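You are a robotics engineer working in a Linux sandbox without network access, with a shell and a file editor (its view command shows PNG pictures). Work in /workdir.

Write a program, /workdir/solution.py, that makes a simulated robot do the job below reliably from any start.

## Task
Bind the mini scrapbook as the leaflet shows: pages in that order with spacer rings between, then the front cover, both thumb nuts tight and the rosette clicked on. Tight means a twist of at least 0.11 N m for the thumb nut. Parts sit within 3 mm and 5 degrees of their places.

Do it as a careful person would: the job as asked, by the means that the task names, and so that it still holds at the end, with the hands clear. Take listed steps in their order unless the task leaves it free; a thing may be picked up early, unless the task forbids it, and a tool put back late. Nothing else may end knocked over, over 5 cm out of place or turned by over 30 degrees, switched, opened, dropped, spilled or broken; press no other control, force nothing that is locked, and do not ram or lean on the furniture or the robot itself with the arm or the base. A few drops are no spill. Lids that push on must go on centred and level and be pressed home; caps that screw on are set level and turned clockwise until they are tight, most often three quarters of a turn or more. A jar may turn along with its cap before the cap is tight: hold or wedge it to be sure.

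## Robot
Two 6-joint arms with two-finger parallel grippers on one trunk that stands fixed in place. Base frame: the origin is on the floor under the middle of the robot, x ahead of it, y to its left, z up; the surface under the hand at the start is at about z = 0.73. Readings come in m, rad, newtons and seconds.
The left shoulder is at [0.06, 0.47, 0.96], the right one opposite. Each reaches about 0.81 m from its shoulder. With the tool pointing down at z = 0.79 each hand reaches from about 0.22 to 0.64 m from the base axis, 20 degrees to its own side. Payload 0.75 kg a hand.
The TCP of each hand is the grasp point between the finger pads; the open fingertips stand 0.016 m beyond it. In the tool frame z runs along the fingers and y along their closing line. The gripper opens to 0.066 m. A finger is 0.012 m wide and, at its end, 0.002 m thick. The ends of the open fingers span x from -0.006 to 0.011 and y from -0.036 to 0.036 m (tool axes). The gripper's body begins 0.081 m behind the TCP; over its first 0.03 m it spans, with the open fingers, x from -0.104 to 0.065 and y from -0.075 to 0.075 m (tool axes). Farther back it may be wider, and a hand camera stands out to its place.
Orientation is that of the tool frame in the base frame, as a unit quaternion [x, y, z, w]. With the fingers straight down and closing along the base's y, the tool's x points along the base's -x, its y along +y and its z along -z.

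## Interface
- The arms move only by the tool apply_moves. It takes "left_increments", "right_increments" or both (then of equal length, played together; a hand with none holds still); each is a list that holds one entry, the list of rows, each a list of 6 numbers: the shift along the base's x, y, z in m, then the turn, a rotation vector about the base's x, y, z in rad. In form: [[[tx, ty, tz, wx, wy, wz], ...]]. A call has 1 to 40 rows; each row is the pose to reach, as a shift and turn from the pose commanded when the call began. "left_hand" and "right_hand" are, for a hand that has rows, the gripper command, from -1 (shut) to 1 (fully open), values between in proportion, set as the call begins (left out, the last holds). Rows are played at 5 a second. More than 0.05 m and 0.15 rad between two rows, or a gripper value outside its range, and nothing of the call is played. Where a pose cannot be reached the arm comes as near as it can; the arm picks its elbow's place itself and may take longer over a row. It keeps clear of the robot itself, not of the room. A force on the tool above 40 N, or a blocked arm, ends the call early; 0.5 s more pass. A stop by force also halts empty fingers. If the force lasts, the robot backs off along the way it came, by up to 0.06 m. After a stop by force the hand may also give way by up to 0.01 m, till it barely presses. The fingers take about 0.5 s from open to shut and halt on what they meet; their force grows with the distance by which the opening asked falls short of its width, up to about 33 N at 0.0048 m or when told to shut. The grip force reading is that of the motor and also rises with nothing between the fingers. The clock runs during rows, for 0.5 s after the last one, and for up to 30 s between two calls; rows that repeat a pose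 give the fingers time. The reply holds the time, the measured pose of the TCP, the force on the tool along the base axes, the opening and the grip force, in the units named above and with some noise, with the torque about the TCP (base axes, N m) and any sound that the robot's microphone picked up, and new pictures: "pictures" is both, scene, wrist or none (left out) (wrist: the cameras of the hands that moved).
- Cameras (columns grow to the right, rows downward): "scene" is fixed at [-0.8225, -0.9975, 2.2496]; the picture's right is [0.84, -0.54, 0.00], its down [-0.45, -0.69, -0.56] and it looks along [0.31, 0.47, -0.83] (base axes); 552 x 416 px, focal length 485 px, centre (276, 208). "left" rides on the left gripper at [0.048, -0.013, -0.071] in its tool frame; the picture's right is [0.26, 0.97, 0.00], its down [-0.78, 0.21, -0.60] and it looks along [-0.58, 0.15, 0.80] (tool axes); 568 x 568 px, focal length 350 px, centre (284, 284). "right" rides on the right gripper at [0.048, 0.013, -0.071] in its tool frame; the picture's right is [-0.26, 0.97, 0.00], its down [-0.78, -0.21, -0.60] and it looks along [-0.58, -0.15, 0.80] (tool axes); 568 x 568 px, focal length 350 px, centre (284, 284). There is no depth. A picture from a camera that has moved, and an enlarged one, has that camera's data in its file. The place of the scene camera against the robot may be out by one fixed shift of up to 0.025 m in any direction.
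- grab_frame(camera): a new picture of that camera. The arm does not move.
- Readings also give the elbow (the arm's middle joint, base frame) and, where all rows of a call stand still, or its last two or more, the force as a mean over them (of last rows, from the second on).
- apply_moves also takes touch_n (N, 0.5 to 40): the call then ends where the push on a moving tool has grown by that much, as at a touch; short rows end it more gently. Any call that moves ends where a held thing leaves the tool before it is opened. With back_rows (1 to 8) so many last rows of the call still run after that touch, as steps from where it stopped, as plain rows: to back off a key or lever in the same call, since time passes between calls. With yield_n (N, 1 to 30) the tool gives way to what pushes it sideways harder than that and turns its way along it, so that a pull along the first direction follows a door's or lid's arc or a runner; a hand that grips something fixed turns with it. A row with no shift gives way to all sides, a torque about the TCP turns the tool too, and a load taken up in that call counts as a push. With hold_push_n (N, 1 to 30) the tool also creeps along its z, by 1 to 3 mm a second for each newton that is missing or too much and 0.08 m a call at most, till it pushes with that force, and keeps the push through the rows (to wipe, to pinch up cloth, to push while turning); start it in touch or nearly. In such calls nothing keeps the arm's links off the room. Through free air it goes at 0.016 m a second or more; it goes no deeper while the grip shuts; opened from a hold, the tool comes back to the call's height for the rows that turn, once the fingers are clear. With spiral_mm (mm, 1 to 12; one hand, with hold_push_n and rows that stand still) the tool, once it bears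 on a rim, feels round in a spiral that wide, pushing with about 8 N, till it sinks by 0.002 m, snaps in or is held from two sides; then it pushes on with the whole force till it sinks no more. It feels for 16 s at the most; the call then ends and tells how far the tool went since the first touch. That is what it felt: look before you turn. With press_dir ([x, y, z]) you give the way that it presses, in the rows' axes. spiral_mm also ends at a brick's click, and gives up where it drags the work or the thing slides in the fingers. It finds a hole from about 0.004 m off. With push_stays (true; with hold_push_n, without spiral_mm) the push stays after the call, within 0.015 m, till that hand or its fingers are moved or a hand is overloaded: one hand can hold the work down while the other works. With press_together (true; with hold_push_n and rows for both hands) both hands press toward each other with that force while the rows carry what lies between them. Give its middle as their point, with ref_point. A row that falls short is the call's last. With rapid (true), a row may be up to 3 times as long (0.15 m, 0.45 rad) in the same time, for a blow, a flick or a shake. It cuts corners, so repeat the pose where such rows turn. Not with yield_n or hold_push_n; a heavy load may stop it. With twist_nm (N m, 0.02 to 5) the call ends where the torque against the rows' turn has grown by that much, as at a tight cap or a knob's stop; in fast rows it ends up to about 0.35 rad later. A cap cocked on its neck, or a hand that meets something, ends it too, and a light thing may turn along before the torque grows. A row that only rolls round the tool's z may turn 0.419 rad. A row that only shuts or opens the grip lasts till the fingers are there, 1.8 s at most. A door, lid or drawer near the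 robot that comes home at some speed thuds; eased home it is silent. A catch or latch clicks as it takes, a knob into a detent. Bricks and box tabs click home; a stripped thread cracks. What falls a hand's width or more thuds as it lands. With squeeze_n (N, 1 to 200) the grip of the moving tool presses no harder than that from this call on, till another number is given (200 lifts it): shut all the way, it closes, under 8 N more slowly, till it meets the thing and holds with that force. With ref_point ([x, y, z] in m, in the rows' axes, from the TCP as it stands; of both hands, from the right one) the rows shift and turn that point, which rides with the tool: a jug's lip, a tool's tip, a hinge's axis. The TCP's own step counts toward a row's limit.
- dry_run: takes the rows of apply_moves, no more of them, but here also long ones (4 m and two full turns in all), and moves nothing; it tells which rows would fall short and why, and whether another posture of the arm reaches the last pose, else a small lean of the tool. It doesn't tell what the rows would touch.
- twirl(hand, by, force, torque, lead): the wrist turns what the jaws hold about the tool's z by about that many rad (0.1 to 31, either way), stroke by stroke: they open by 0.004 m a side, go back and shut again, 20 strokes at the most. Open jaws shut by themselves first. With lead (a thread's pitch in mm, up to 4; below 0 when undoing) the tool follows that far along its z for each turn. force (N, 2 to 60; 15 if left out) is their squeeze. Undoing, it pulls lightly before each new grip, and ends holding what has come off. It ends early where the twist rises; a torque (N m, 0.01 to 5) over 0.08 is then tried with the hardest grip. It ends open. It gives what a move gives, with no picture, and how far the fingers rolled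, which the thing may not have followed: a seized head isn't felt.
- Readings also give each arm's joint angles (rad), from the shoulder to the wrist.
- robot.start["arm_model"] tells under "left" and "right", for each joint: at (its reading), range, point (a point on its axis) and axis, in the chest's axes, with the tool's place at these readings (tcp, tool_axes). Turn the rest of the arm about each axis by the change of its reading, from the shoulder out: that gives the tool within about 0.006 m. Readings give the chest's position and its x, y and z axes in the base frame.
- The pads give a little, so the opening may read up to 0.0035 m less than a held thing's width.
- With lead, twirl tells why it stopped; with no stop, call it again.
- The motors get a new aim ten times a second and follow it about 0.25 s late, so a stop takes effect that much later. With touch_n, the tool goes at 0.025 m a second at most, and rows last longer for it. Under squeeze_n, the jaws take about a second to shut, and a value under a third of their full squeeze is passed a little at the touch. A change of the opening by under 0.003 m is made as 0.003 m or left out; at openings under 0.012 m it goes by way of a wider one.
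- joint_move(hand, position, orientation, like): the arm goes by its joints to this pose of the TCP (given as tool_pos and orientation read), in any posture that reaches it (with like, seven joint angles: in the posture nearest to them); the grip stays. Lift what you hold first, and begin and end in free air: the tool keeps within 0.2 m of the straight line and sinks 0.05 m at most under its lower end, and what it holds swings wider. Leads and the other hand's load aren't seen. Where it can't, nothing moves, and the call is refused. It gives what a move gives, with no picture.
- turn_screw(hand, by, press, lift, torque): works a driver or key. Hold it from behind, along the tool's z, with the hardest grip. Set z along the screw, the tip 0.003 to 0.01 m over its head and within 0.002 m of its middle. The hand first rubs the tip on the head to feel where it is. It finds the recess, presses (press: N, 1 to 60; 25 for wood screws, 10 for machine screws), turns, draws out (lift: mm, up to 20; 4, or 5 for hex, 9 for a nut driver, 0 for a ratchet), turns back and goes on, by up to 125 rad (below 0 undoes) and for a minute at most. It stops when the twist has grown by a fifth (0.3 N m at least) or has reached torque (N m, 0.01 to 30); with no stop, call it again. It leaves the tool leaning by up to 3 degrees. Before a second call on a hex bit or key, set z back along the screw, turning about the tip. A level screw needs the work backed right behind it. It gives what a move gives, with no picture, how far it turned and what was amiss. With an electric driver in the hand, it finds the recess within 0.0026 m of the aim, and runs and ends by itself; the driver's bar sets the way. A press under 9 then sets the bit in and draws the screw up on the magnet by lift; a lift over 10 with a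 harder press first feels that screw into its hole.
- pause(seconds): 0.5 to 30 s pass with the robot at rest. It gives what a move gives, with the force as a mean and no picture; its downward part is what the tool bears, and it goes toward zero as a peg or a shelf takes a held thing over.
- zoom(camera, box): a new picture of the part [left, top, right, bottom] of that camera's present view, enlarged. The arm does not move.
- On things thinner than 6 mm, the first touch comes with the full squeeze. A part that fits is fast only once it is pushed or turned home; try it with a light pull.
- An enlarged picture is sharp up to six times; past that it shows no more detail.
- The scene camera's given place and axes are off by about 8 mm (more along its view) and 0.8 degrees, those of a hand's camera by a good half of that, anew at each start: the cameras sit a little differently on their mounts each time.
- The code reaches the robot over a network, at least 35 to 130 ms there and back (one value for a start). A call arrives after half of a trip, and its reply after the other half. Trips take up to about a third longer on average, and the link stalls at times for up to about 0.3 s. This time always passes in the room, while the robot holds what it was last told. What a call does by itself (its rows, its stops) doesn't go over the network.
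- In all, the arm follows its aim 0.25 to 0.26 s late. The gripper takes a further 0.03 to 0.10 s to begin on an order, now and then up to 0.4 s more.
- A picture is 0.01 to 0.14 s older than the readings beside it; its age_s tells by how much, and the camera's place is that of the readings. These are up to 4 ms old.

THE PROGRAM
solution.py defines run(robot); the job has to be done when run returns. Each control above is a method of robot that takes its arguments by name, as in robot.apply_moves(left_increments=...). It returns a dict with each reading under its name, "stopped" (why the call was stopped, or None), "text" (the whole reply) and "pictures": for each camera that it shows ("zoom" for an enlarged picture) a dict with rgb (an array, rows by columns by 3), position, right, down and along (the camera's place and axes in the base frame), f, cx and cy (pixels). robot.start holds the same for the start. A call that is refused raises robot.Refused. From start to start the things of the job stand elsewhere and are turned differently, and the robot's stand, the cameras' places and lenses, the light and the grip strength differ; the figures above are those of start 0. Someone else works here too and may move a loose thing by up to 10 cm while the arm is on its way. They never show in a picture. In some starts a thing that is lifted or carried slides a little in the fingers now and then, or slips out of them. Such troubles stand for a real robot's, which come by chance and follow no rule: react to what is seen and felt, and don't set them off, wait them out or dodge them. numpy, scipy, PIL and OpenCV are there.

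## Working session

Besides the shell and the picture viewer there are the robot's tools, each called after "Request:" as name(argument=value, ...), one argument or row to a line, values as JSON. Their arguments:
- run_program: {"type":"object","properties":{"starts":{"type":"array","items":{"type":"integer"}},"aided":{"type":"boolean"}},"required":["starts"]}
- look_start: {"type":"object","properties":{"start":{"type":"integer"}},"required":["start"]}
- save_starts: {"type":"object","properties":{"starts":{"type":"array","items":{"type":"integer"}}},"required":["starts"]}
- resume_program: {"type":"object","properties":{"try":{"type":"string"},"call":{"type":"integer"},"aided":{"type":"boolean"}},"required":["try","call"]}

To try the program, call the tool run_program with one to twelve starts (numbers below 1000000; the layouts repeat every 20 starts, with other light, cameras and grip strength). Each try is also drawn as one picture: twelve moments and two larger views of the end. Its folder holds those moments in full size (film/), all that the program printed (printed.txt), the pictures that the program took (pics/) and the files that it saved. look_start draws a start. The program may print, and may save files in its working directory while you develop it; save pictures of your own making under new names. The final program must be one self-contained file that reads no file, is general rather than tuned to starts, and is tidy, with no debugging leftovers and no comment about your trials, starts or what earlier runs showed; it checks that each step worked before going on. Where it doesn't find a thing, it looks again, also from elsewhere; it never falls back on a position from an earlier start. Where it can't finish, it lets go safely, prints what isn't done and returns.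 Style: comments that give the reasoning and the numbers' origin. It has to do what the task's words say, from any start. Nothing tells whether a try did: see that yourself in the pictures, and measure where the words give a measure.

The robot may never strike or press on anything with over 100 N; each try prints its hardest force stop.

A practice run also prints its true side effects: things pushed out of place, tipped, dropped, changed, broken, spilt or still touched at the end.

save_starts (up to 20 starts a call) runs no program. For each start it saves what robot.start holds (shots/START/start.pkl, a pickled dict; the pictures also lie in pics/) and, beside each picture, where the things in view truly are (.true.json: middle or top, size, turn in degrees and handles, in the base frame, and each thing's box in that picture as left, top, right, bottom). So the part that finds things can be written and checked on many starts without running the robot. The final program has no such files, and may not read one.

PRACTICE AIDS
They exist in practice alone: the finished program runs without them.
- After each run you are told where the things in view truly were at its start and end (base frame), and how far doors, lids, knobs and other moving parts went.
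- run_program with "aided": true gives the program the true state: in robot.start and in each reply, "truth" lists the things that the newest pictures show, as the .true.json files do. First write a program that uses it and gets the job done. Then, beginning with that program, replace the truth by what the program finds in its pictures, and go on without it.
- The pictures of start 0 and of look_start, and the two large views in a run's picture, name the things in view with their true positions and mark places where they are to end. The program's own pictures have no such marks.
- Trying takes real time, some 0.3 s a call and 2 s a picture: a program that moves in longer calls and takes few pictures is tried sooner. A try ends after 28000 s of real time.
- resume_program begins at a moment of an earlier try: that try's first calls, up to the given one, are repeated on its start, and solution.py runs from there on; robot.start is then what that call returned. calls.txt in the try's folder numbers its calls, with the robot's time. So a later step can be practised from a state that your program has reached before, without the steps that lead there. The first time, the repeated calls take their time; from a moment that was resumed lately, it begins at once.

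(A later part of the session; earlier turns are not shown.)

```bash
cd /workdir && grep -e ' back [-0-9]' -e ' turn ' -e stance -e TEXT -e '< ' runs/028_start0/log.txt | cut -c1-135 | tail -76; for s in 1 6 15; do grep -e sink -e TRUTH runs/028_start$s/log.txt | tail -6 | cut -c1-150; done
```

```text
  80.9 < thread True
  95.6 < seated True
 110.4 TEXT stopped in row 2 (right hand): the held thing left the tool; the commanded pose is now the measured one
 122.3 TEXT stopped in row 2 (right hand): the held thing left the tool; the commanded pose is now the measured one
 136.7 TEXT stopped in row 2 (right hand): the held thing left the tool; the commanded pose is now the measured one
 149.3 TEXT stopped in row 2 (right hand): the held thing left the tool; the commanded pose is now the measured one
 162.2 TEXT stopped in row 2 (right hand): the held thing left the tool; the commanded pose is now the measured one
 174.9 TEXT stopped in row 2 (right hand): the held thing left the tool; the commanded pose is now the measured one
 189.4 TEXT stopped in row 2 (right hand): the held thing left the tool; the commanded pose is now the measured one
 204.1 TEXT stopped in row 2 (right hand): the held thing left the tool; the commanded pose is now the measured one
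 235.4 < thread True
 237.3 > stance left thumb nut
 245.3  back -2.5 -1.8 z-2.2 az 0 lean 16 w 27.6 g 0 tw 0.06 e [  4 -14 -17 -23  18  21] [(497, 32, 809, 95, 0)]
 247.9 turn -1.1 1.3 z-1.2 az -90 lean 17 w 16.0 g 9 tw 0.01 e [ -4 -15  -4  18  -2 -19] [(498, 29, 812, 24, 2)]
 250.2  back -3.4 -0.5 z-4.2 az 0 lean 16 w 28.0 g 0 tw 0.04 e [  4 -18 -16 -24  13  20] [(498, 31, 809, 23, 0)]
 252.8 turn -0.8 1.0 z-0.6 az -90 lean 16 w 16.0 g 9 tw 0.03 e [ -6 -21   9  22 -15 -25] [(498, 27, 815, -65, 3)]
 255.0  back -2.8 0.4 z-3.8 az 0 lean 16 w 28.0 g 0 tw 0.05 e [  4 -21  -9 -21   4  19] [(498, 31, 808, -65, 0)]
 257.6 turn -0.8 0.4 z-4.0 az -90 lean 17 w 16.4 g 8 tw 0.01 e [ -5 -21  -5  16   0 -18] [(497, 30, 810, -157, 1)]
 260.0  back -2.6 -0.1 z-3.2 az 0 lean 16 w 28.0 g 0 tw 0.00 e [  5 -18 -16 -23  12  23] [(497, 31, 808, -157, 0)]
 263.2 turn -0.4 0.0 z-1.0 az -91 lean 16 w 16.0 g 8 tw -0.00 e [ -6 -21   3  17 -12 -12] [(497, 28, 813, 113, 2)]
 265.6  back -2.5 0.1 z-5.0 az 0 lean 16 w 28.0 g 0 tw 0.04 e [  4 -20 -20 -20  16  16] [(498, 31, 808, 113, 0)]
 268.2 turn 1.2 0.6 z0.9 az -91 lean 17 w 16.4 g 9 tw -0.02 e [ -7 -21   6  14  -9 -19] [(498, 27, 815, 24, 3)]
 271.1  back -1.7 0.6 z-2.2 az 1 lean 16 w 28.0 g 0 tw 0.02 e [  3 -20 -14 -13   8   9] [(498, 31, 808, 23, 0)]
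 273.8 turn 0.8 0.8 z1.3 az -91 lean 17 w 16.4 g 8 tw -0.02 e [ -6 -20   5  11  -9 -12] [(498, 28, 814, -67, 3)]
 275.8  back -2.5 -0.0 z-1.7 az 0 lean 16 w 27.2 g 0 tw 0.04 e [  3 -21  -9 -21   3  19] [(498, 31, 808, -67, 0)]
 278.6 turn 1.0 1.0 z1.3 az -91 lean 17 w 16.4 g 9 tw 0.02 e [ -8 -21   6  18  -8 -19] [(498, 27, 814, -157, 3)]
 280.6  back -2.7 0.7 z-4.8 az 0 lean 16 w 28.0 g 0 tw -0.03 e [  4 -21 -18 -22  12  19] [(498, 31, 807, -157, 0)]
 283.7 turn -0.7 0.2 z-1.9 az -91 lean 17 w 16.0 g 8 tw 0.02 e [ -4 -23  -1   9  -9  -7] [(497, 28, 813, 113, 2)]
 286.2  back -2.0 0.7 z-3.9 az 1 lean 16 w 28.0 g 0 tw 0.02 e [  3 -22 -15 -19  10  15] [(497, 31, 807, 113, 0)]
 289.0 turn 0.6 1.1 z0.3 az -91 lean 17 w 16.0 g 8 tw 0.01 e [ -7 -24   7  15 -10 -15] [(498, 28, 815, 23, 3)]
 291.2  back -1.7 1.2 z-3.1 az 1 lean 16 w 28.0 g 0 tw -0.01 e [  4 -23 -13 -17   6  12] [(498, 31, 807, 24, 0)]
 293.8 turn -1.6 1.1 z-3.1 az -90 lean 16 w 16.0 g 8 tw 0.03 e [ -6 -23  -7  19  -1 -18] [(498, 29, 811, -66, 2)]
 295.8  back -1.5 -0.2 z-2.1 az 0 lean 16 w 28.0 g 0 tw 0.04 e [  5 -22 -13 -23  10  20] [(498, 31, 807, -66, 0)]
 298.5 turn -0.6 0.6 z1.2 az -91 lean 17 w 16.4 g 9 tw 0.01 e [ -5 -19  -3  13  -9  -9] [(497, 29, 811, -157, 2)]
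 301.8  back -1.8 -0.4 z-1.3 az 1 lean 16 w 27.2 g 0 tw 0.04 e [  3 -18 -19 -19  14  12] [(497, 31, 807, -157, 0)]
 304.7 turn -0.9 0.9 z0.5 az -91 lean 17 w 16.4 g 9 tw 0.04 e [ -3 -18  -9   8  -4  -6] [(498, 31, 810, 112, 0)]
 307.3  back -2.5 0.5 z-3.1 az 0 lean 16 w 27.2 g 0 tw 0.01 e [  4 -18 -26 -22  16  19] [(498, 31, 806, 112, 0)]
 310.0 turn -0.6 1.5 z2.0 az -90 lean 17 w 16.4 g 9 tw -0.01 e [ -5 -16  -7  14  -4 -17] [(498, 29, 813, 23, 2)]
 312.6  back -1.3 -0.9 z0.0 az 1 lean 17 w 28.0 g 0 tw 0.02 e [  2 -17 -19 -15  14   8] [(498, 31, 806, 22, 0)]
 315.1 turn 0.5 1.5 z3.0 az -90 lean 17 w 16.4 g 9 tw 0.00 e [ -6 -22   8  16 -15 -20] [(498, 29, 812, -67, 2)]
 317.6  back -2.0 0.9 z-5.6 az 0 lean 16 w 27.2 g 0 tw 0.05 e [  5 -21 -27 -22  20  18] [(498, 31, 806, -68, 0)]
 320.4 turn 0.6 1.4 z0.9 az -91 lean 17 w 16.4 g 10 tw 0.01 e [ -6 -20  -2  14  -3 -14] [(498, 28, 813, -157, 3)]
 322.2  back -3.0 1.9 z-4.3 az 1 lean 16 w 28.0 g 0 tw 0.03 e [  4 -19 -29 -19  13  15] [(498, 31, 806, -157, 0)]
 325.0 turn 0.2 2.0 z3.2 az -91 lean 17 w 16.4 g 10 tw -0.01 e [ -7 -17  -1  19  -6 -18] [(499, 28, 813, 113, 3)]
 327.6  back -1.0 -0.6 z-1.2 az 0 lean 16 w 28.0 g 0 tw 0.06 e [  5 -18 -19 -24  17  18] [(498, 31, 806, 112, 0)]
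 330.2 turn 0.4 1.3 z2.2 az -90 lean 17 w 16.4 g 9 tw -0.02 e [ -6 -17  -6  13  -3 -16] [(498, 29, 811, 23, 2)]
 332.8  back -0.4 -0.5 z1.1 az 1 lean 17 w 27.2 g 0 tw -0.00 e [  4 -19 -12 -18   8  12] [(497, 31, 805, 23, 0)]
 335.9 turn 0.9 1.4 z2.1 az -91 lean 17 w 16.4 g 9 tw 0.03 e [ -5 -19  -3  10  -4  -6] [(498, 28, 811, -68, 2)]
 338.5  back -1.4 0.9 z-0.2 az 1 lean 17 w 27.2 g 0 tw 0.02 e [  3 -17 -18 -14   7   8] [(498, 31, 805, -68, 0)]
 341.3 turn 0.3 1.7 z2.9 az -91 lean 17 w 16.4 g 10 tw 0.01 e [ -7 -20   4  17 -11 -18] [(499, 29, 809, -158, 2)]
 343.7  back -1.7 0.1 z-3.2 az 0 lean 16 w 27.2 g 0 tw 0.05 e [  4 -20 -21 -22  16  18] [(498, 31, 805, -158, 0)]
 346.3 turn 0.1 1.1 z0.7 az -91 lean 17 w 16.4 g 10 tw 0.01 e [ -6 -19  -4  15  -4 -14] [(498, 28, 810, 113, 2)]
 348.3  back 0.1 -1.2 z1.3 az 0 lean 16 w 27.2 g 0 tw 0.02 e [  6 -20  -6 -26   8  26] [(498, 31, 805, 112, 0)]
 351.1 turn -0.5 1.8 z0.9 az -90 lean 17 w 16.4 g 9 tw 0.05 e [ -5 -22   1  15  -9 -17] [(499, 29, 809, 23, 2)]
 353.7  back -0.6 0.8 z0.2 az 1 lean 16 w 28.4 g 0 tw -0.01 e [  6 -20  -9 -20   3  13] [(498, 31, 805, 23, 0)]
 356.4 turn -1.1 0.9 z0.1 az -91 lean 17 w 16.4 g 9 tw -0.01 e [ -4 -23   1  12 -12  -9] [(498, 31, 807, -68, 0)]
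 358.9  back -1.6 0.0 z-3.4 az 1 lean 16 w 27.2 g 0 tw -0.01 e [  4 -21 -19 -19  15  14] [(497, 31, 804, -68, 0)]
 361.5 turn 0.2 0.8 z1.2 az -91 lean 17 w 16.4 g 9 tw -0.02 e [ -7 -19  -2  18  -8 -18] [(498, 29, 809, -157, 1)]
 364.0  back -1.7 -0.7 z-1.9 az 1 lean 16 w 28.4 g 0 tw 0.00 e [  4 -20 -17 -23  13  17] [(497, 31, 804, -157, 0)]
 366.6 turn 0.5 1.5 z2.4 az -90 lean 17 w 16.4 g 10 tw 0.04 e [ -6 -20   3  16  -9 -20] [(498, 29, 809, 113, 1)]
 369.8  back -1.7 -0.4 z0.1 az -34 lean 11 w 27.2 g 0 tw -0.01 e [  4 -18  -2 -12  -9  14] [(498, 31, 804, 113, 0)]
 372.1 TEXT stopped in row 6 (left hand): the torque grew by the amount asked; the commanded pose is now the measured one
 372.9 turn -0.5 1.0 z-0.8 az -55 lean 11 w 16.0 g 33 tw -0.02 e [ -1 -14 -10   3   3  -4] [(498, 31, 804, 103, 0)]
 375.3  back -0.7 0.3 z-0.2 az -34 lean 11 w 28.0 g 0 tw 0.01 e [  2 -15 -11  -3   3  10] [(498, 31, 804, 103, 0)]
 377.7 turn 0.9 0.5 z-0.8 az -56 lean 12 w 16.0 g 33 tw 0.12 e [ -2 -18  -3   4   1 -15] [(498, 31, 804, 102, 0)]
 380.3  back 0.1 -0.0 z1.7 az -34 lean 11 w 28.0 g 0 tw 0.00 e [  1 -17  -1   0  -3   8] [(498, 31, 804, 102, 0)]
 382.9 turn 1.1 0.7 z0.6 az -56 lean 12 w 16.0 g 33 tw 0.12 e [  0 -11 -12   1   8 -15] [(498, 31, 804, 102, 0)]
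 385.3  back -1.1 0.4 z0.5 az -34 lean 11 w 28.0 g 0 tw -0.01 e [  2 -13 -13   0   3   5] [(498, 31, 804, 102, 0)]
 387.7 turn 0.4 0.4 z0.5 az -56 lean 12 w 16.0 g 33 tw 0.14 e [ -2 -14  -6   6   0 -17] [(498, 31, 804, 101, 0)]
 387.7 < tighten True
 391.5 < seated True
 135.5    r sink 1.2 [ 0.4 -0.4  3.4] -0.1 [0.3 0.2 3.6] w 16.8 lead -5.7 []
 136.4    r sink 2.1 [ 0.6 -0.3  1.9] 0.0 [2.7 2.5 3.6] w 16.8 lead -4.6 []
 137.2    r sink 1.3 [ 0.3 -0.6 -0.2] 0.0 [1.9 3.1 3.7] w 16.8 lead -5.2 []
    arm.sink(raised(top, -part.entry), key, 4.5 * MM, 4 * MM)
  File "solution.py", line 1759, in sink
    _sink(self,*a); raise Unfinished('there')
 137.5    r sink 0.0 [0.4 0.  6.6] -0.2 [-1.   0.3  3.1] w 16.6 lead -7.1 []
 138.5    r sink 1.0 [1.2 0.5 3.7] -0.2 [2.4 3.9 2.7] w 16.6 lead -6.1 []
 139.3    r sink 0.0 [ 0.7  0.3 -0.3] -0.3 [2.9 2.7 3. ] w 16.6 lead -7.4 []
    arm.sink(raised(top, -part.entry), key, 4.5 * MM, 4 * MM)
  File "solution.py", line 1759, in sink
    _sink(self,*a); raise Unfinished('there')
 144.5    l sink 0.0 [-0.3 -0.6  2.8] -0.1 [ 2.7 -1.4  4.9] w 16.7 lead -5.3 []
 145.3    l sink 0.1 [-0.  -0.6  0.8] -0.1 [ 2.6 -1.3  3.6] w 16.7 lead -5.2 []
 146.1    l sink 0.0 [-0.2 -0.4 -1.3] -0.1 [ 2.1 -2.3  3.8] w 16.7 lead -5.8 []
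    arm.sink(raised(top, -part.entry), key, 4.5 * MM, 4 * MM)
  File "solution.py", line 1759, in sink
    _sink(self,*a); raise Unfinished('there')
```

```bash
cd /workdir && ls && wc -l src/*.py dev/*.py
```

```text
__pycache__
build.sh
dev
pics
runs
shots
solution.py
src
start0
    79 src/a_geom.py
   463 src/b_vision.py
   107 src/c_find.py
   504 src/d_arm.py
   174 src/e_job.py
   314 src/f_work.py
    27 src/z_run.py
    19 dev/ba.py
    33 dev/ba2.py
     8 dev/ba3.py
    22 dev/base.py
     8 dev/ed.py
    45 dev/fing.py
    33 dev/fing2.py
    80 dev/hook.py
    58 dev/kin.py
    14 dev/montage.py
    25 dev/off.py
    15 dev/sheet.py
    31 dev/t1.py
    14 dev/t10.py
    26 dev/t11.py
     8 dev/t12.py
    26 dev/t13.py
    17 dev/t14.py
    21 dev/t15.py
    21 dev/t16.py
    14 dev/t17.py
     6 dev/t18.py
    17 dev/t19.py
    35 dev/t2.py
    11 dev/t20.py
     8 dev/t21.py
    22 dev/t3.py
    20 dev/t4.py
    12 dev/t5.py
    29 dev/t6.py
    15 dev/t7.py
    20 dev/t8.py
    19 dev/t9.py
    63 dev/v0.py
   125 dev/v1.py
    18 dev/x1.py
    45 dev/x2.py
    16 dev/x3.py
    38 dev/x4.py
    23 dev/x5.py
    10 dev/x6.py
    31 dev/x7.py
    26 dev/x8.py
  2815 total
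```

```bash
cd /workdir && cat src/a_geom.py src/b_vision.py
```

```text
from itertools import product

import cv2
import numpy as np
from scipy.ndimage import gaussian_filter1d
from scipy.spatial.transform import Rotation

# ---------------------------------------------------------------------------
# Rigid motions. Poses are 4 x 4 matrices; a twist is (shift, rotation vector).
# ---------------------------------------------------------------------------
MM = 0.001
EX, EY, EZ = np.eye(3)


def rot(vector):
    return cv2.Rodrigues(np.asarray(vector, float))[0]


def rotvec(matrix):
    return Rotation.from_matrix(matrix).as_rotvec()


def pose(shift=(0, 0, 0), turn=np.eye(3)):
    result = np.eye(4)
    result[:3, :3], result[:3, 3] = turn, shift
    return result


def inv(frame):
    return pose(-frame[:3, :3].T @ frame[:3, 3], frame[:3, :3].T)


def apply(frame, points):
    return points @ frame[:3, :3].T + frame[:3, 3]


def from_twist(twist):
    return pose(twist[:3], rot(twist[3:]))


def to_twist(frame):
    return np.r_[frame[:3, 3], rotvec(frame[:3, :3])]


def adjoint(frame):
    """Carries a twist out of the given frame into its parent."""
    turn = frame[:3, :3]
    return np.block([[turn, np.cross(frame[:3, 3], turn.T).T], [np.zeros((3, 3)), turn]])


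def flat_pose(x, y, z=0.0, yaw=0.0):
    return pose((x, y, z), rot(yaw * EZ))


def yaw_of(frame):
    return np.arctan2(frame[1, 0], frame[0, 0])


def tilt_of(frame):
    return np.arccos(np.clip(frame[2, 2], -1, 1))


def raised(frame, height):
    return pose(height * EZ) @ frame


def norm(vector):
    return float(np.linalg.norm(vector))


def level(frame):
    return flat_pose(*frame[:3, 3], yaw_of(frame))


def leaning(azimuth, lean):
    """Tool axes with a level closing line and the fingers leaning toward the azimuth."""
    return rot(azimuth * EZ) @ rot(-lean * EY) @ np.diag([-1.0, 1.0, -1.0])


# ---------------------------------------------------------------------------
# The kit. Everything is told in the mat's frame: origin at the middle of its top,
# y along its length, z up. Sizes were measured in pictures of the kit.
# ---------------------------------------------------------------------------
MAT_HEIGHT = 0.748
MAT_HALF = np.array([0.153, 0.389])
MAT_THICKNESS = 0.018
GRID = 0.025
JIG = np.array([0.045, -0.005, 0.0])
SHEET_HALF_WIDTH, SHEET, RING = 0.029, 0.003, 0.006
HOLES = np.array([[-0.019, 0.056, 0.0], [0.019, 0.056, 0.0]])
POST_RADIUS, POST_TOP = 0.0025, 0.060
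STUD, STUD_RADIUS, STUD_HEIGHT = np.array([0.0, -0.048, SHEET]), 0.0022, 0.004
SHEET_STANDS = [(x, y) for y in (-0.2, 0.19) for x in (-0.1, 0.0, 0.1)]
RING_STANDS = [(x, y) for y in (-0.32, 0.32) for x in (-0.1, -0.05, 0.0, 0.05, 0.1)]
SHEET_STAND_HEIGHT, RING_STAND_HEIGHT = 0.007, 0.006

# The leaflet's order, from the back cover up.
PAGE_ORDER = ("pink", "yellow", "green", "blue", "purple")
SHEET_COLOURS = PAGE_ORDER + ("teal",)

# Hues as (log R/G, log B/G) against the grey mat, which cancels light and colour cast.
HUES = {
    "wood": (0.19, -0.29), "yellow": (0.19, -0.80), "blue": (-0.29, 0.28),
    "teal": (-0.39, -0.06), "pink": (0.42, 0.04), "purple": (0.27, 0.37),
    "green": (-0.28, -0.41), "red": (0.69, -0.01),
}


def hue_filter(colour):
    """RGB weights that give 0 on anything grey, shadows included, and 1 on this colour."""
    rgb = np.exp([HUES[colour][0], 0.0, HUES[colour][1]])
    weights = (rgb - rgb.mean()) / rgb.max()
    return weights / (weights @ weights)


BRIGHTNESS = np.full(3, 0.5)
ANY_CHANGE = np.zeros(3)
FILTERS = {colour: hue_filter(colour) for colour in HUES}

# One sample of an edge: its middle, its extent, the way out of the body, the RGB
# weights that fall across it, how far it is trusted, and whether it is a thin dark line.
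EDGE = np.dtype([("at", float, 3), ("along", float, 3), ("out", float, 3),
                 ("filter", float, 3), ("trust", float), ("line", bool)])


def edge_samples(at, along, out, weights=ANY_CHANGE, trust=1.0, line=False):
    samples = np.zeros(len(at), EDGE)
    for field, value in zip(EDGE.names, (at, along, out, weights, trust, line)):
        samples[field] = value
    return samples


def segment(start, end, out, weights=ANY_CHANGE, step=0.005, **more):
    start, end = np.asarray(start, float), np.asarray(end, float)
    count = max(1, round(norm(end - start) / step))
    share = 0.04 + 0.92 * (np.arange(count) + 0.5) / count
    return edge_samples(start + np.outer(share, end - start), 0.9 * (end - start) / count,
                        out, weights, **more)


def circle(centre, radius, weights=ANY_CHANGE, count=24, **more):
    angle = (np.arange(count) + 0.5) * 2 * np.pi / count
    out = np.c_[np.cos(angle), np.sin(angle), np.zeros(count)]
    return edge_samples(centre + radius * out, np.cross(EZ, out) * 2.5 * radius / count,
                        out, weights, **more)


def facing(samples, eye):
    return ((eye - samples["at"]) * samples["out"]).sum(1) > 0


def near_side(samples, eye):
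    return samples[facing(samples, eye)]


def far_side(samples, eye):
    return samples[~facing(samples, eye)]


def rectangle(low, high, height, weights):
    (x0, y0), (x1, y1) = low[:2], high[:2]
    corners = np.array([[x0, y0, height], [x1, y0, height], [x1, y1, height], [x0, y1, height]])
    return np.concatenate([segment(corners[i], corners[(i + 1) % 4], out, weights)
                           for i, out in enumerate((-EY, EX, EY, -EX))])


def top_rim(samples, eye):
    """A rim that faces the camera only borders the body's own side, so it counts less."""
    samples["trust"][facing(samples, eye)] = 0.3
    return samples


def flanks(foot, radius, height, eye, step=0.002):
    """The two outlines of an upright cylinder."""
    toward = (eye - foot) * [1, 1, 0]
    distance = max(norm(toward), 1.01 * radius)
    toward, share = toward / distance, radius / distance
    outs = [share * toward + side * np.sqrt(1 - share ** 2) * np.cross(EZ, toward)
            for side in (-1, 1)]
    return np.concatenate([segment(foot + radius * out, foot + radius * out + height * EZ,
                                   out, step=step) for out in outs])


def pin(top, radius, length, eye):
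    """A post's or the stud's end, whose chamfer takes 1 mm off the radius."""
    return np.concatenate([flanks(top - length * EZ, radius, length - 1.5 * MM, eye, 1.2 * MM),
                           circle(top, radius - MM, count=12)])


def box(centre, half_x, half_y, bottom, top):
    x, y = centre[:2]
    return np.array([(x - half_x, y - half_y, bottom), (x + half_x, y + half_y, top)])


class Thing:
    """A body with its origin at the middle of its underside; no place means not known."""
    boxes = ()
    roughness = 0.8 * MM    # how far its outline strays from the model's
    shows_depth = True      # whether its edges tell its height and tilt

    def __init__(self, name, colour, place=None):
        self.name, self.colour, self.place = name, colour, place
        self.filter = FILTERS[colour]

    def corners(self, place):
        return apply(place, np.array([*product(*self.boxes[0].T)]))

    def distance(self, points):
        """From each of the points, which are given in the mat's frame."""
        local = apply(inv(self.place), points)
        return np.min([np.linalg.norm(np.maximum(low - local, local - high).clip(0), axis=-1)
                       for low, high in self.boxes], axis=0)


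class Mat(Thing):
    """The mat with its grid, the jig's four blocks and the stands."""

    def __init__(self):
        super().__init__("mat", "wood", np.eye(4))
        self.blocks = [box(JIG + way * np.array(at), *half, 0, 0.009) for way in (-1, 1) for at, half in
                       (((0.0345, 0, 0), (0.0045, 0.0106)), ((0, 0.073, 0), (0.0234, 0.0045)))]
        self.boxes = (self.blocks + [box(at, 0.004, 0.004, 0, RING_STAND_HEIGHT) for at in RING_STANDS]
                      + [box((x, y + bar), 0.02, 0.004, 0, SHEET_STAND_HEIGHT)
                         for x, y in SHEET_STANDS for bar in (-0.0275, 0.037)])
        faint = dict(step=0.0125, trust=0.7, line=True)
        self.grid = np.concatenate(
            [segment((x, -0.4, 0), (x, 0.4, 0), EX, **faint) for x in GRID * np.arange(-5, 6)]
            + [segment((-0.16, y, 0), (0.16, y, 0), EY, **faint) for y in GRID * np.arange(-15, 16)])

    def edges(self, eye):
        parts = [self.grid]
        for low, high in self.blocks:
            parts += [far_side(rectangle(low, high, high[2], self.filter), eye),
                      near_side(rectangle(low, high, 0.0, self.filter), eye)]
        return np.concatenate(parts)


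class BackCover(Thing):
    """Lies loose in the jig, with about 1 mm of play, and bears the two posts."""

    def __init__(self):
        super().__init__("back cover", "teal", pose(JIG))
        self.boxes = [box((0, 0), 0.0285, 0.0672, 0, SHEET)]
        self.boxes += [box(hole, 0.001, 0.001, 0, POST_TOP - MM) for hole in HOLES]

    def edges(self, eye):
        return np.concatenate([pin(hole + POST_TOP * EZ, POST_RADIUS, 0.018, eye) for hole in HOLES])


class Part(Thing):
    """A thing to be put on the book: its `key` point goes over a pin's tip, `lead_in` above
    its seat, and once it has sunk by `entry` it is surely on the pin."""
    carrier, slot, lead_in = None, None, None
    entry = 5 * MM
    shut = 0.0      # the opening to ask for when taking it

    def assign(self, carrier, slot, tip):
        self.carrier, self.slot, self.lead_in = carrier, pose(slot), tip - slot[2]
        return self

    @property
    def seat(self):
        return self.carrier.place @ self.slot

    def grip(self, sign, lean):
        """The tool's pose in the part's frame; the fingertips end `depth` under the pads'
        point. The tips are 10 mm wide and lie 3.5 mm to one side of the tool's axis."""
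        point, azimuth = self.hold(sign)
        pad = np.array([3.5 * MM, 0, 16 * MM - (self.depth - 6.5 * MM * np.sin(lean)) / np.cos(lean)])
        return pose(point, leaning(azimuth, lean)) @ pose(-pad)


class Sheet(Part):
    """A page or the front cover: 3 mm board with two holes; a page bears a photo 6 mm high."""
    turns = np.radians(np.arange(0, 360, 6))
    width, opening, squeeze = 2 * SHEET_HALF_WIDTH, 0.066, 20
    key, depth = HOLES.mean(0), 5 * MM

    def __init__(self, colour):
        self.is_cover = colour == "teal"
        super().__init__("front cover" if self.is_cover else colour + " page", colour)
        self.boxes = [box((0, 0), SHEET_HALF_WIDTH, 0.0675, 0, SHEET)]
        if not self.is_cover:
            self.boxes = [box((0, 0.005), SHEET_HALF_WIDTH, 0.0625, 0, SHEET),
                          box((0, -0.0255), 0.02, 0.026, SHEET, SHEET + RING)]

    def hold(self, sign):
        """Edge to edge near the holes, and for the right hand just clear of the jig's blocks."""
        return np.array([0, 0.05 if sign > 0 else 0.034, SHEET / 2]), -sign * np.pi / 2

    def edges(self, eye):
        parts = [top_rim(rectangle(*self.boxes[0], SHEET, self.filter), eye)]
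        parts += [circle(hole + SHEET * EZ, 0.0032, count=12) for hole in HOLES]
        if self.is_cover:
            parts.append(pin(STUD + STUD_HEIGHT * EZ, STUD_RADIUS, STUD_HEIGHT, eye))
        return np.concatenate(parts)

    def footprint(self, points):
        """Weights for its colour in a plan view: plain round the holes, none around it."""
        low, high = self.boxes[0][:, :2]
        outside = np.maximum(low - points, points - high).max(-1)
        picture = (np.abs(points[..., 0]) < 0.02) & (np.abs(points[..., 1] + 0.025 * (not self.is_cover)) < 0.03)
        inner = ((outside < 0) & ~picture) * (1.0 + (points[..., 1] > 0.045))
        outer = (outside > 0) & (outside < 0.012)
        return inner / inner.sum() - outer / outer.sum()


class Disc(Part):
    """A short upright cylinder with a hole, whose side runs from `foot` to `top`."""
    turns = (0.0,)
    key = np.zeros(3)

    def __init__(self, name, colour, place=None):
        super().__init__(name, colour, place)
        self.width = 2 * self.radius
        self.opening = self.width + 0.02
        self.boxes = [box((0, 0), 0.7 * self.radius, 0.7 * self.radius, self.foot, self.top - 0.2 * MM)]

    def hold(self, sign):
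        return (self.foot + self.top) / 2 * EZ, 0.0

    def edges(self, eye):
        return np.concatenate([
            circle(self.top * EZ, self.radius), circle(self.top * EZ, self.bore, count=12),
            flanks(self.foot * EZ, self.radius, self.top - self.foot, eye),
            near_side(circle(self.foot * EZ, self.radius, trust=0.3), eye)])

    def footprint(self, points):
        away = np.linalg.norm(points, axis=-1) - self.radius
        inner, outer = away < -MM, (away > 4 * MM) & (away < 9 * MM)
        return inner / inner.sum() - 0.7 * outer / outer.sum()


class Ring(Disc):
    radius, foot, top, bore = 0.0075, 0.0, RING, 0.003
    depth, squeeze = 5 * MM, 30

    def __init__(self, place):
        super().__init__("spacer ring", "wood", place)


class Nut(Disc):
    """A 16-sided brass nut on a collar 3 mm high."""
    radius, foot, top, bore = 0.0089, 0.003, 0.011, 0.0027
    pitch, travel = 0.0008, 0.0048
    depth, squeeze, entry = 5 * MM, 30, 3.5 * MM

    def __init__(self):
        super().__init__("thumb nut", "yellow")

    @property
    def waist(self):
        """Where the pads turn it; their lowest corner then clears the cover by 3 mm."""
        return apply(self.seat, 8.5 * MM * EZ)


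class Rosette(Disc):
    """A soft rose on a brass socket; its ragged outline averages to a circle 12 mm up."""
    radius, foot, top = 0.0145, 0.006, 0.014
    depth, squeeze, entry = 7 * MM, 60, 2 * MM
    shut = 0.022    # holds it without squashing it out of shape
    roughness, shows_depth = 6 * MM, False

    def __init__(self):
        super().__init__("rosette", "red")
        self.width, self.opening = 0.0265, 0.042

    def edges(self, eye):
        return circle(0.012 * EZ, self.radius, self.filter, 48)


class Stud(Thing):
    """The brass stud on the front cover that takes the rosette."""

    def __init__(self):
        super().__init__("stud", "yellow")

    def edges(self, eye):
        return np.concatenate([far_side(circle(2.8 * MM * EZ, STUD_RADIUS, self.filter), eye),
                               near_side(circle(0 * EZ, STUD_RADIUS, self.filter), eye),
                               flanks(0 * EZ, STUD_RADIUS, 2.5 * MM, eye, 1.2 * MM)])


def visible_edges(things, eye, others=()):
    """The things' edge samples in the mat's frame, less those that any body hides."""
    parts = []
    for thing in things:
        samples = thing.edges(apply(inv(thing.place), eye))
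        samples["at"] = apply(thing.place, samples["at"])
        for field in ("along", "out"):
            samples[field] = samples[field] @ thing.place[:3, :3].T
        parts.append(samples)
    samples = np.concatenate(parts)
    # Grid lines are so faint that they need 4 mm of clear mat around them.
    margin = np.where(samples["line"], 0.004, -0.0002)[:, None]
    seen = np.ones(len(samples), bool)
    for thing in (*things, *others):
        local = inv(thing.place)
        start = apply(local, samples["at"])
        ray = apply(local, eye) - start + 1e-9
        for low, high in thing.boxes:
            one, two = (low - margin - start) / ray, (high + margin - start) / ray
            enter, leave = np.minimum(one, two).max(1), np.maximum(one, two).min(1)
            seen &= ~((enter < leave) & (leave > 1e-3) & (enter < 1))
    return samples[seen]


# ---------------------------------------------------------------------------
# Pictures
# ---------------------------------------------------------------------------
def sample(image, pixels):
    """Bilinear values at pixels of any shape (OpenCV wants a map under 32768 wide)."""
    flat = pixels.reshape(-1, 2).astype(np.float32)
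    padded = np.vstack([flat, np.zeros((1000 - len(flat) % 1000, 2), np.float32)])
    values = cv2.remap(image, padded.reshape(-1, 1000, 2), None, cv2.INTER_LINEAR)
    depth = image.shape[2:]
    return values.reshape(-1, *depth)[:len(flat)].reshape(*pixels.shape[:-1], *depth)


def mat_colour(rgb):
    """The commonest bluish grey of a picture that is mostly mat."""
    pixels = rgb[::2, ::2].reshape(-1, 3).astype(float)
    pixels = pixels[pixels.sum(1) > 170]
    hue = np.log((pixels[:, [0, 2]] + 1) / (pixels[:, [1]] + 1))
    counts, reds, blues = np.histogram2d(*hue.T, bins=25, range=[[-0.17, 0.08], [0.02, 0.27]])
    i, j = np.unravel_index(cv2.GaussianBlur(counts, (0, 0), 1).argmax(), counts.shape)
    near = np.abs(hue - [reds[i], blues[j]]).max(1) < 0.03
    return np.median(pixels[near] if near.any() else pixels, 0)


class View:
    """A picture, with its colours told against the mat's."""

    def __init__(self, picture, grey):
        self.rgb = picture["rgb"]
        self.focal = picture["f"]
        self.centre = np.array([picture["cx"], picture["cy"]]) - 0.5
        self.size = np.array(self.rgb.shape[1::-1])
        self.image = (self.rgb / grey).astype(np.float32)
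        self.fingers = np.zeros(self.rgb.shape[:2], np.float32)

    def hide(self, corners):
        """Marks the outline of a convex body, given in the camera's frame, as finger."""
        hull = cv2.convexHull(self.project(corners).clip(-30000, 30000).astype(np.int32))
        cv2.fillConvexPoly(self.fingers, hull, 1.0)

    def project(self, points):
        """Pixels of points in the camera's frame; those behind it land far outside."""
        return points[..., :2] / np.maximum(points[..., 2:], 1e-4) * self.focal + self.centre

    def inside(self, pixels, border=0):
        return ((pixels > border) & (pixels < self.size - 1 - border)).all(-1)

    def mask(self, colour):
        logs = np.log(cv2.GaussianBlur(self.image, (0, 0), 1) + 0.01)
        hue, wanted = logs[..., [0, 2]] - logs[..., [1]], np.array(HUES[colour])
        strength = hue @ wanted / (wanted @ wanted)
        off = np.linalg.norm(hue - strength[..., None] * wanted, axis=-1)
        return ((strength > 0.45) & (strength < 1.6) & (off < 0.09)
                & (logs.max(2) > -1.0)).astype(np.float32)

    def plan(self, image, camera, points):
        """The image's values at points of the mat's frame."""
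        return sample(image, self.project(apply(inv(camera), points)).clip(-9, 9999))

    def match(self, samples, to_camera, reach):
        """Searches across each edge sample, `reach` pixels either way, for its step.

        Gives the places found, the normals in the picture and the strengths (0: none).
        """
        def pixels(offset):
            return self.project(apply(to_camera, samples["at"] + offset))

        middle = pixels(0)
        along = pixels(samples["along"] / 2) - pixels(-samples["along"] / 2)
        normal = along[:, ::-1] * [1, -1] / (np.linalg.norm(along, axis=1)[:, None] + 1e-9)
        normal *= np.sign(((pixels(samples["out"] * 1e-4) - middle) * normal).sum(1))[:, None]
        across = np.arange(-reach - 4, reach + 4.01, 0.5)
        lengthwise = np.linspace(-0.45, 0.45, 7)
        profile = sample(self.image, middle[:, None, None]
                         + across[:, None, None] * normal[:, None, None]
                         + lengthwise[:, None] * along[:, None, None]).mean(2)
        # Both responses are scaled to about 1 on a clean edge or line.
        response = -6 * gaussian_filter1d((profile * samples["filter"][:, None]).sum(2), 1.6, order=1)
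        light = profile.mean(2).clip(0.05)
        valley = 240 * gaussian_filter1d(light, 2.4, order=2) / light.mean(1, keepdims=True).clip(0.2)
        coloured = np.abs(profile / light[..., None] - 1).max((1, 2)) > 0.1
        valley[coloured | (np.abs(valley).max(1) > 2.5)] = 0
        # Where the ground may have any colour, any change counts; logarithms even out the shade.
        change = gaussian_filter1d(np.log(profile + 0.12), 1.8, axis=1, order=1)
        change = 9 * np.linalg.norm(change - 0.5 * change.mean(2, keepdims=True), axis=2)
        response = np.where(samples["filter"].any(1)[:, None], response, change)
        response = np.where(samples["line"][:, None], valley, response)
        before, here, after = response[:, 7:-9], response[:, 8:-8], response[:, 9:-7]
        score = np.minimum(here, 1) * np.exp(-0.85 * (across[8:-8] / reach) ** 2)
        score[(here <= before) | (here < after) | (here < 0.12)] = 0
        best = np.arange(len(samples)), score.argmax(1)
        bend = np.minimum(before[best] - 2 * here[best] + after[best], -1e-9)
        offset = across[8:-8][best[1]] + (0.25 * (before[best] - after[best]) / bend).clip(-0.5, 0.5)
        return middle + offset[:, None] * normal, normal, np.where(score[best] > 0, here[best], 0)


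class Fit:
    """Fits a body's pose in the camera's frame to the edges in a view.

    `edges(eye)` gives the body's edge samples in its own frame. The columns of `spread`
    are the twists, in that frame, by which the guess may be off (one deviation each).
    `support` is the share of the edges in view that were found where the fit puts them.
    """

    def __init__(self, view, edges, guess, spread, reaches, start=(0, 0)):
        amount = np.r_[start, np.zeros(4)]
        self.pose, self.support, self.count = guess @ from_twist(spread @ amount), 0.0, 0
        self.information = np.zeros((6, 6))
        for reach in reaches:
            samples = edges(inv(self.pose)[:3, 3])
            pixels = view.project(apply(self.pose, samples["at"]))
            usable = view.inside(pixels, 6) & (sample(view.fingers, pixels.clip(-9, 9999)) < 0.01)
            if reach > 6:
                usable &= ~samples["line"]
            samples = samples[usable]
            if len(samples) < 6:
                return
            found, normal, strength = view.match(samples, self.pose, reach)
            weight = samples["trust"] * np.minimum(strength / 0.6, 1) / 0.5 ** 2
            for scale in (0.4, 0.3, 0.2, 0.15, 0.15):
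                points = apply(self.pose, samples["at"])
                miss = ((view.project(points) - found) * normal).sum(1)
                slope = np.c_[normal, -(normal * points[:, :2]).sum(1) / points[:, 2]]
                slope = (slope * view.focal / points[:, 2:]) @ self.pose[:3, :3]
                jacobian = np.c_[slope, np.cross(samples["at"], slope)]
                weighted = jacobian.T * weight / (1 + (miss / (scale * reach)) ** 2)
                self.information = weighted @ jacobian
                amount -= np.linalg.solve(
                    spread.T @ self.information @ spread + np.eye(len(amount)),
                    spread.T @ weighted @ miss + amount)
                self.pose = guess @ from_twist(spread @ amount)
            good = (strength > 0) & (np.abs(miss) < 0.35 * reach)
            firm = samples["trust"] * ~samples["line"]
            self.support, self.count = firm @ good / max(firm.sum(), 1), int(good.sum())
```

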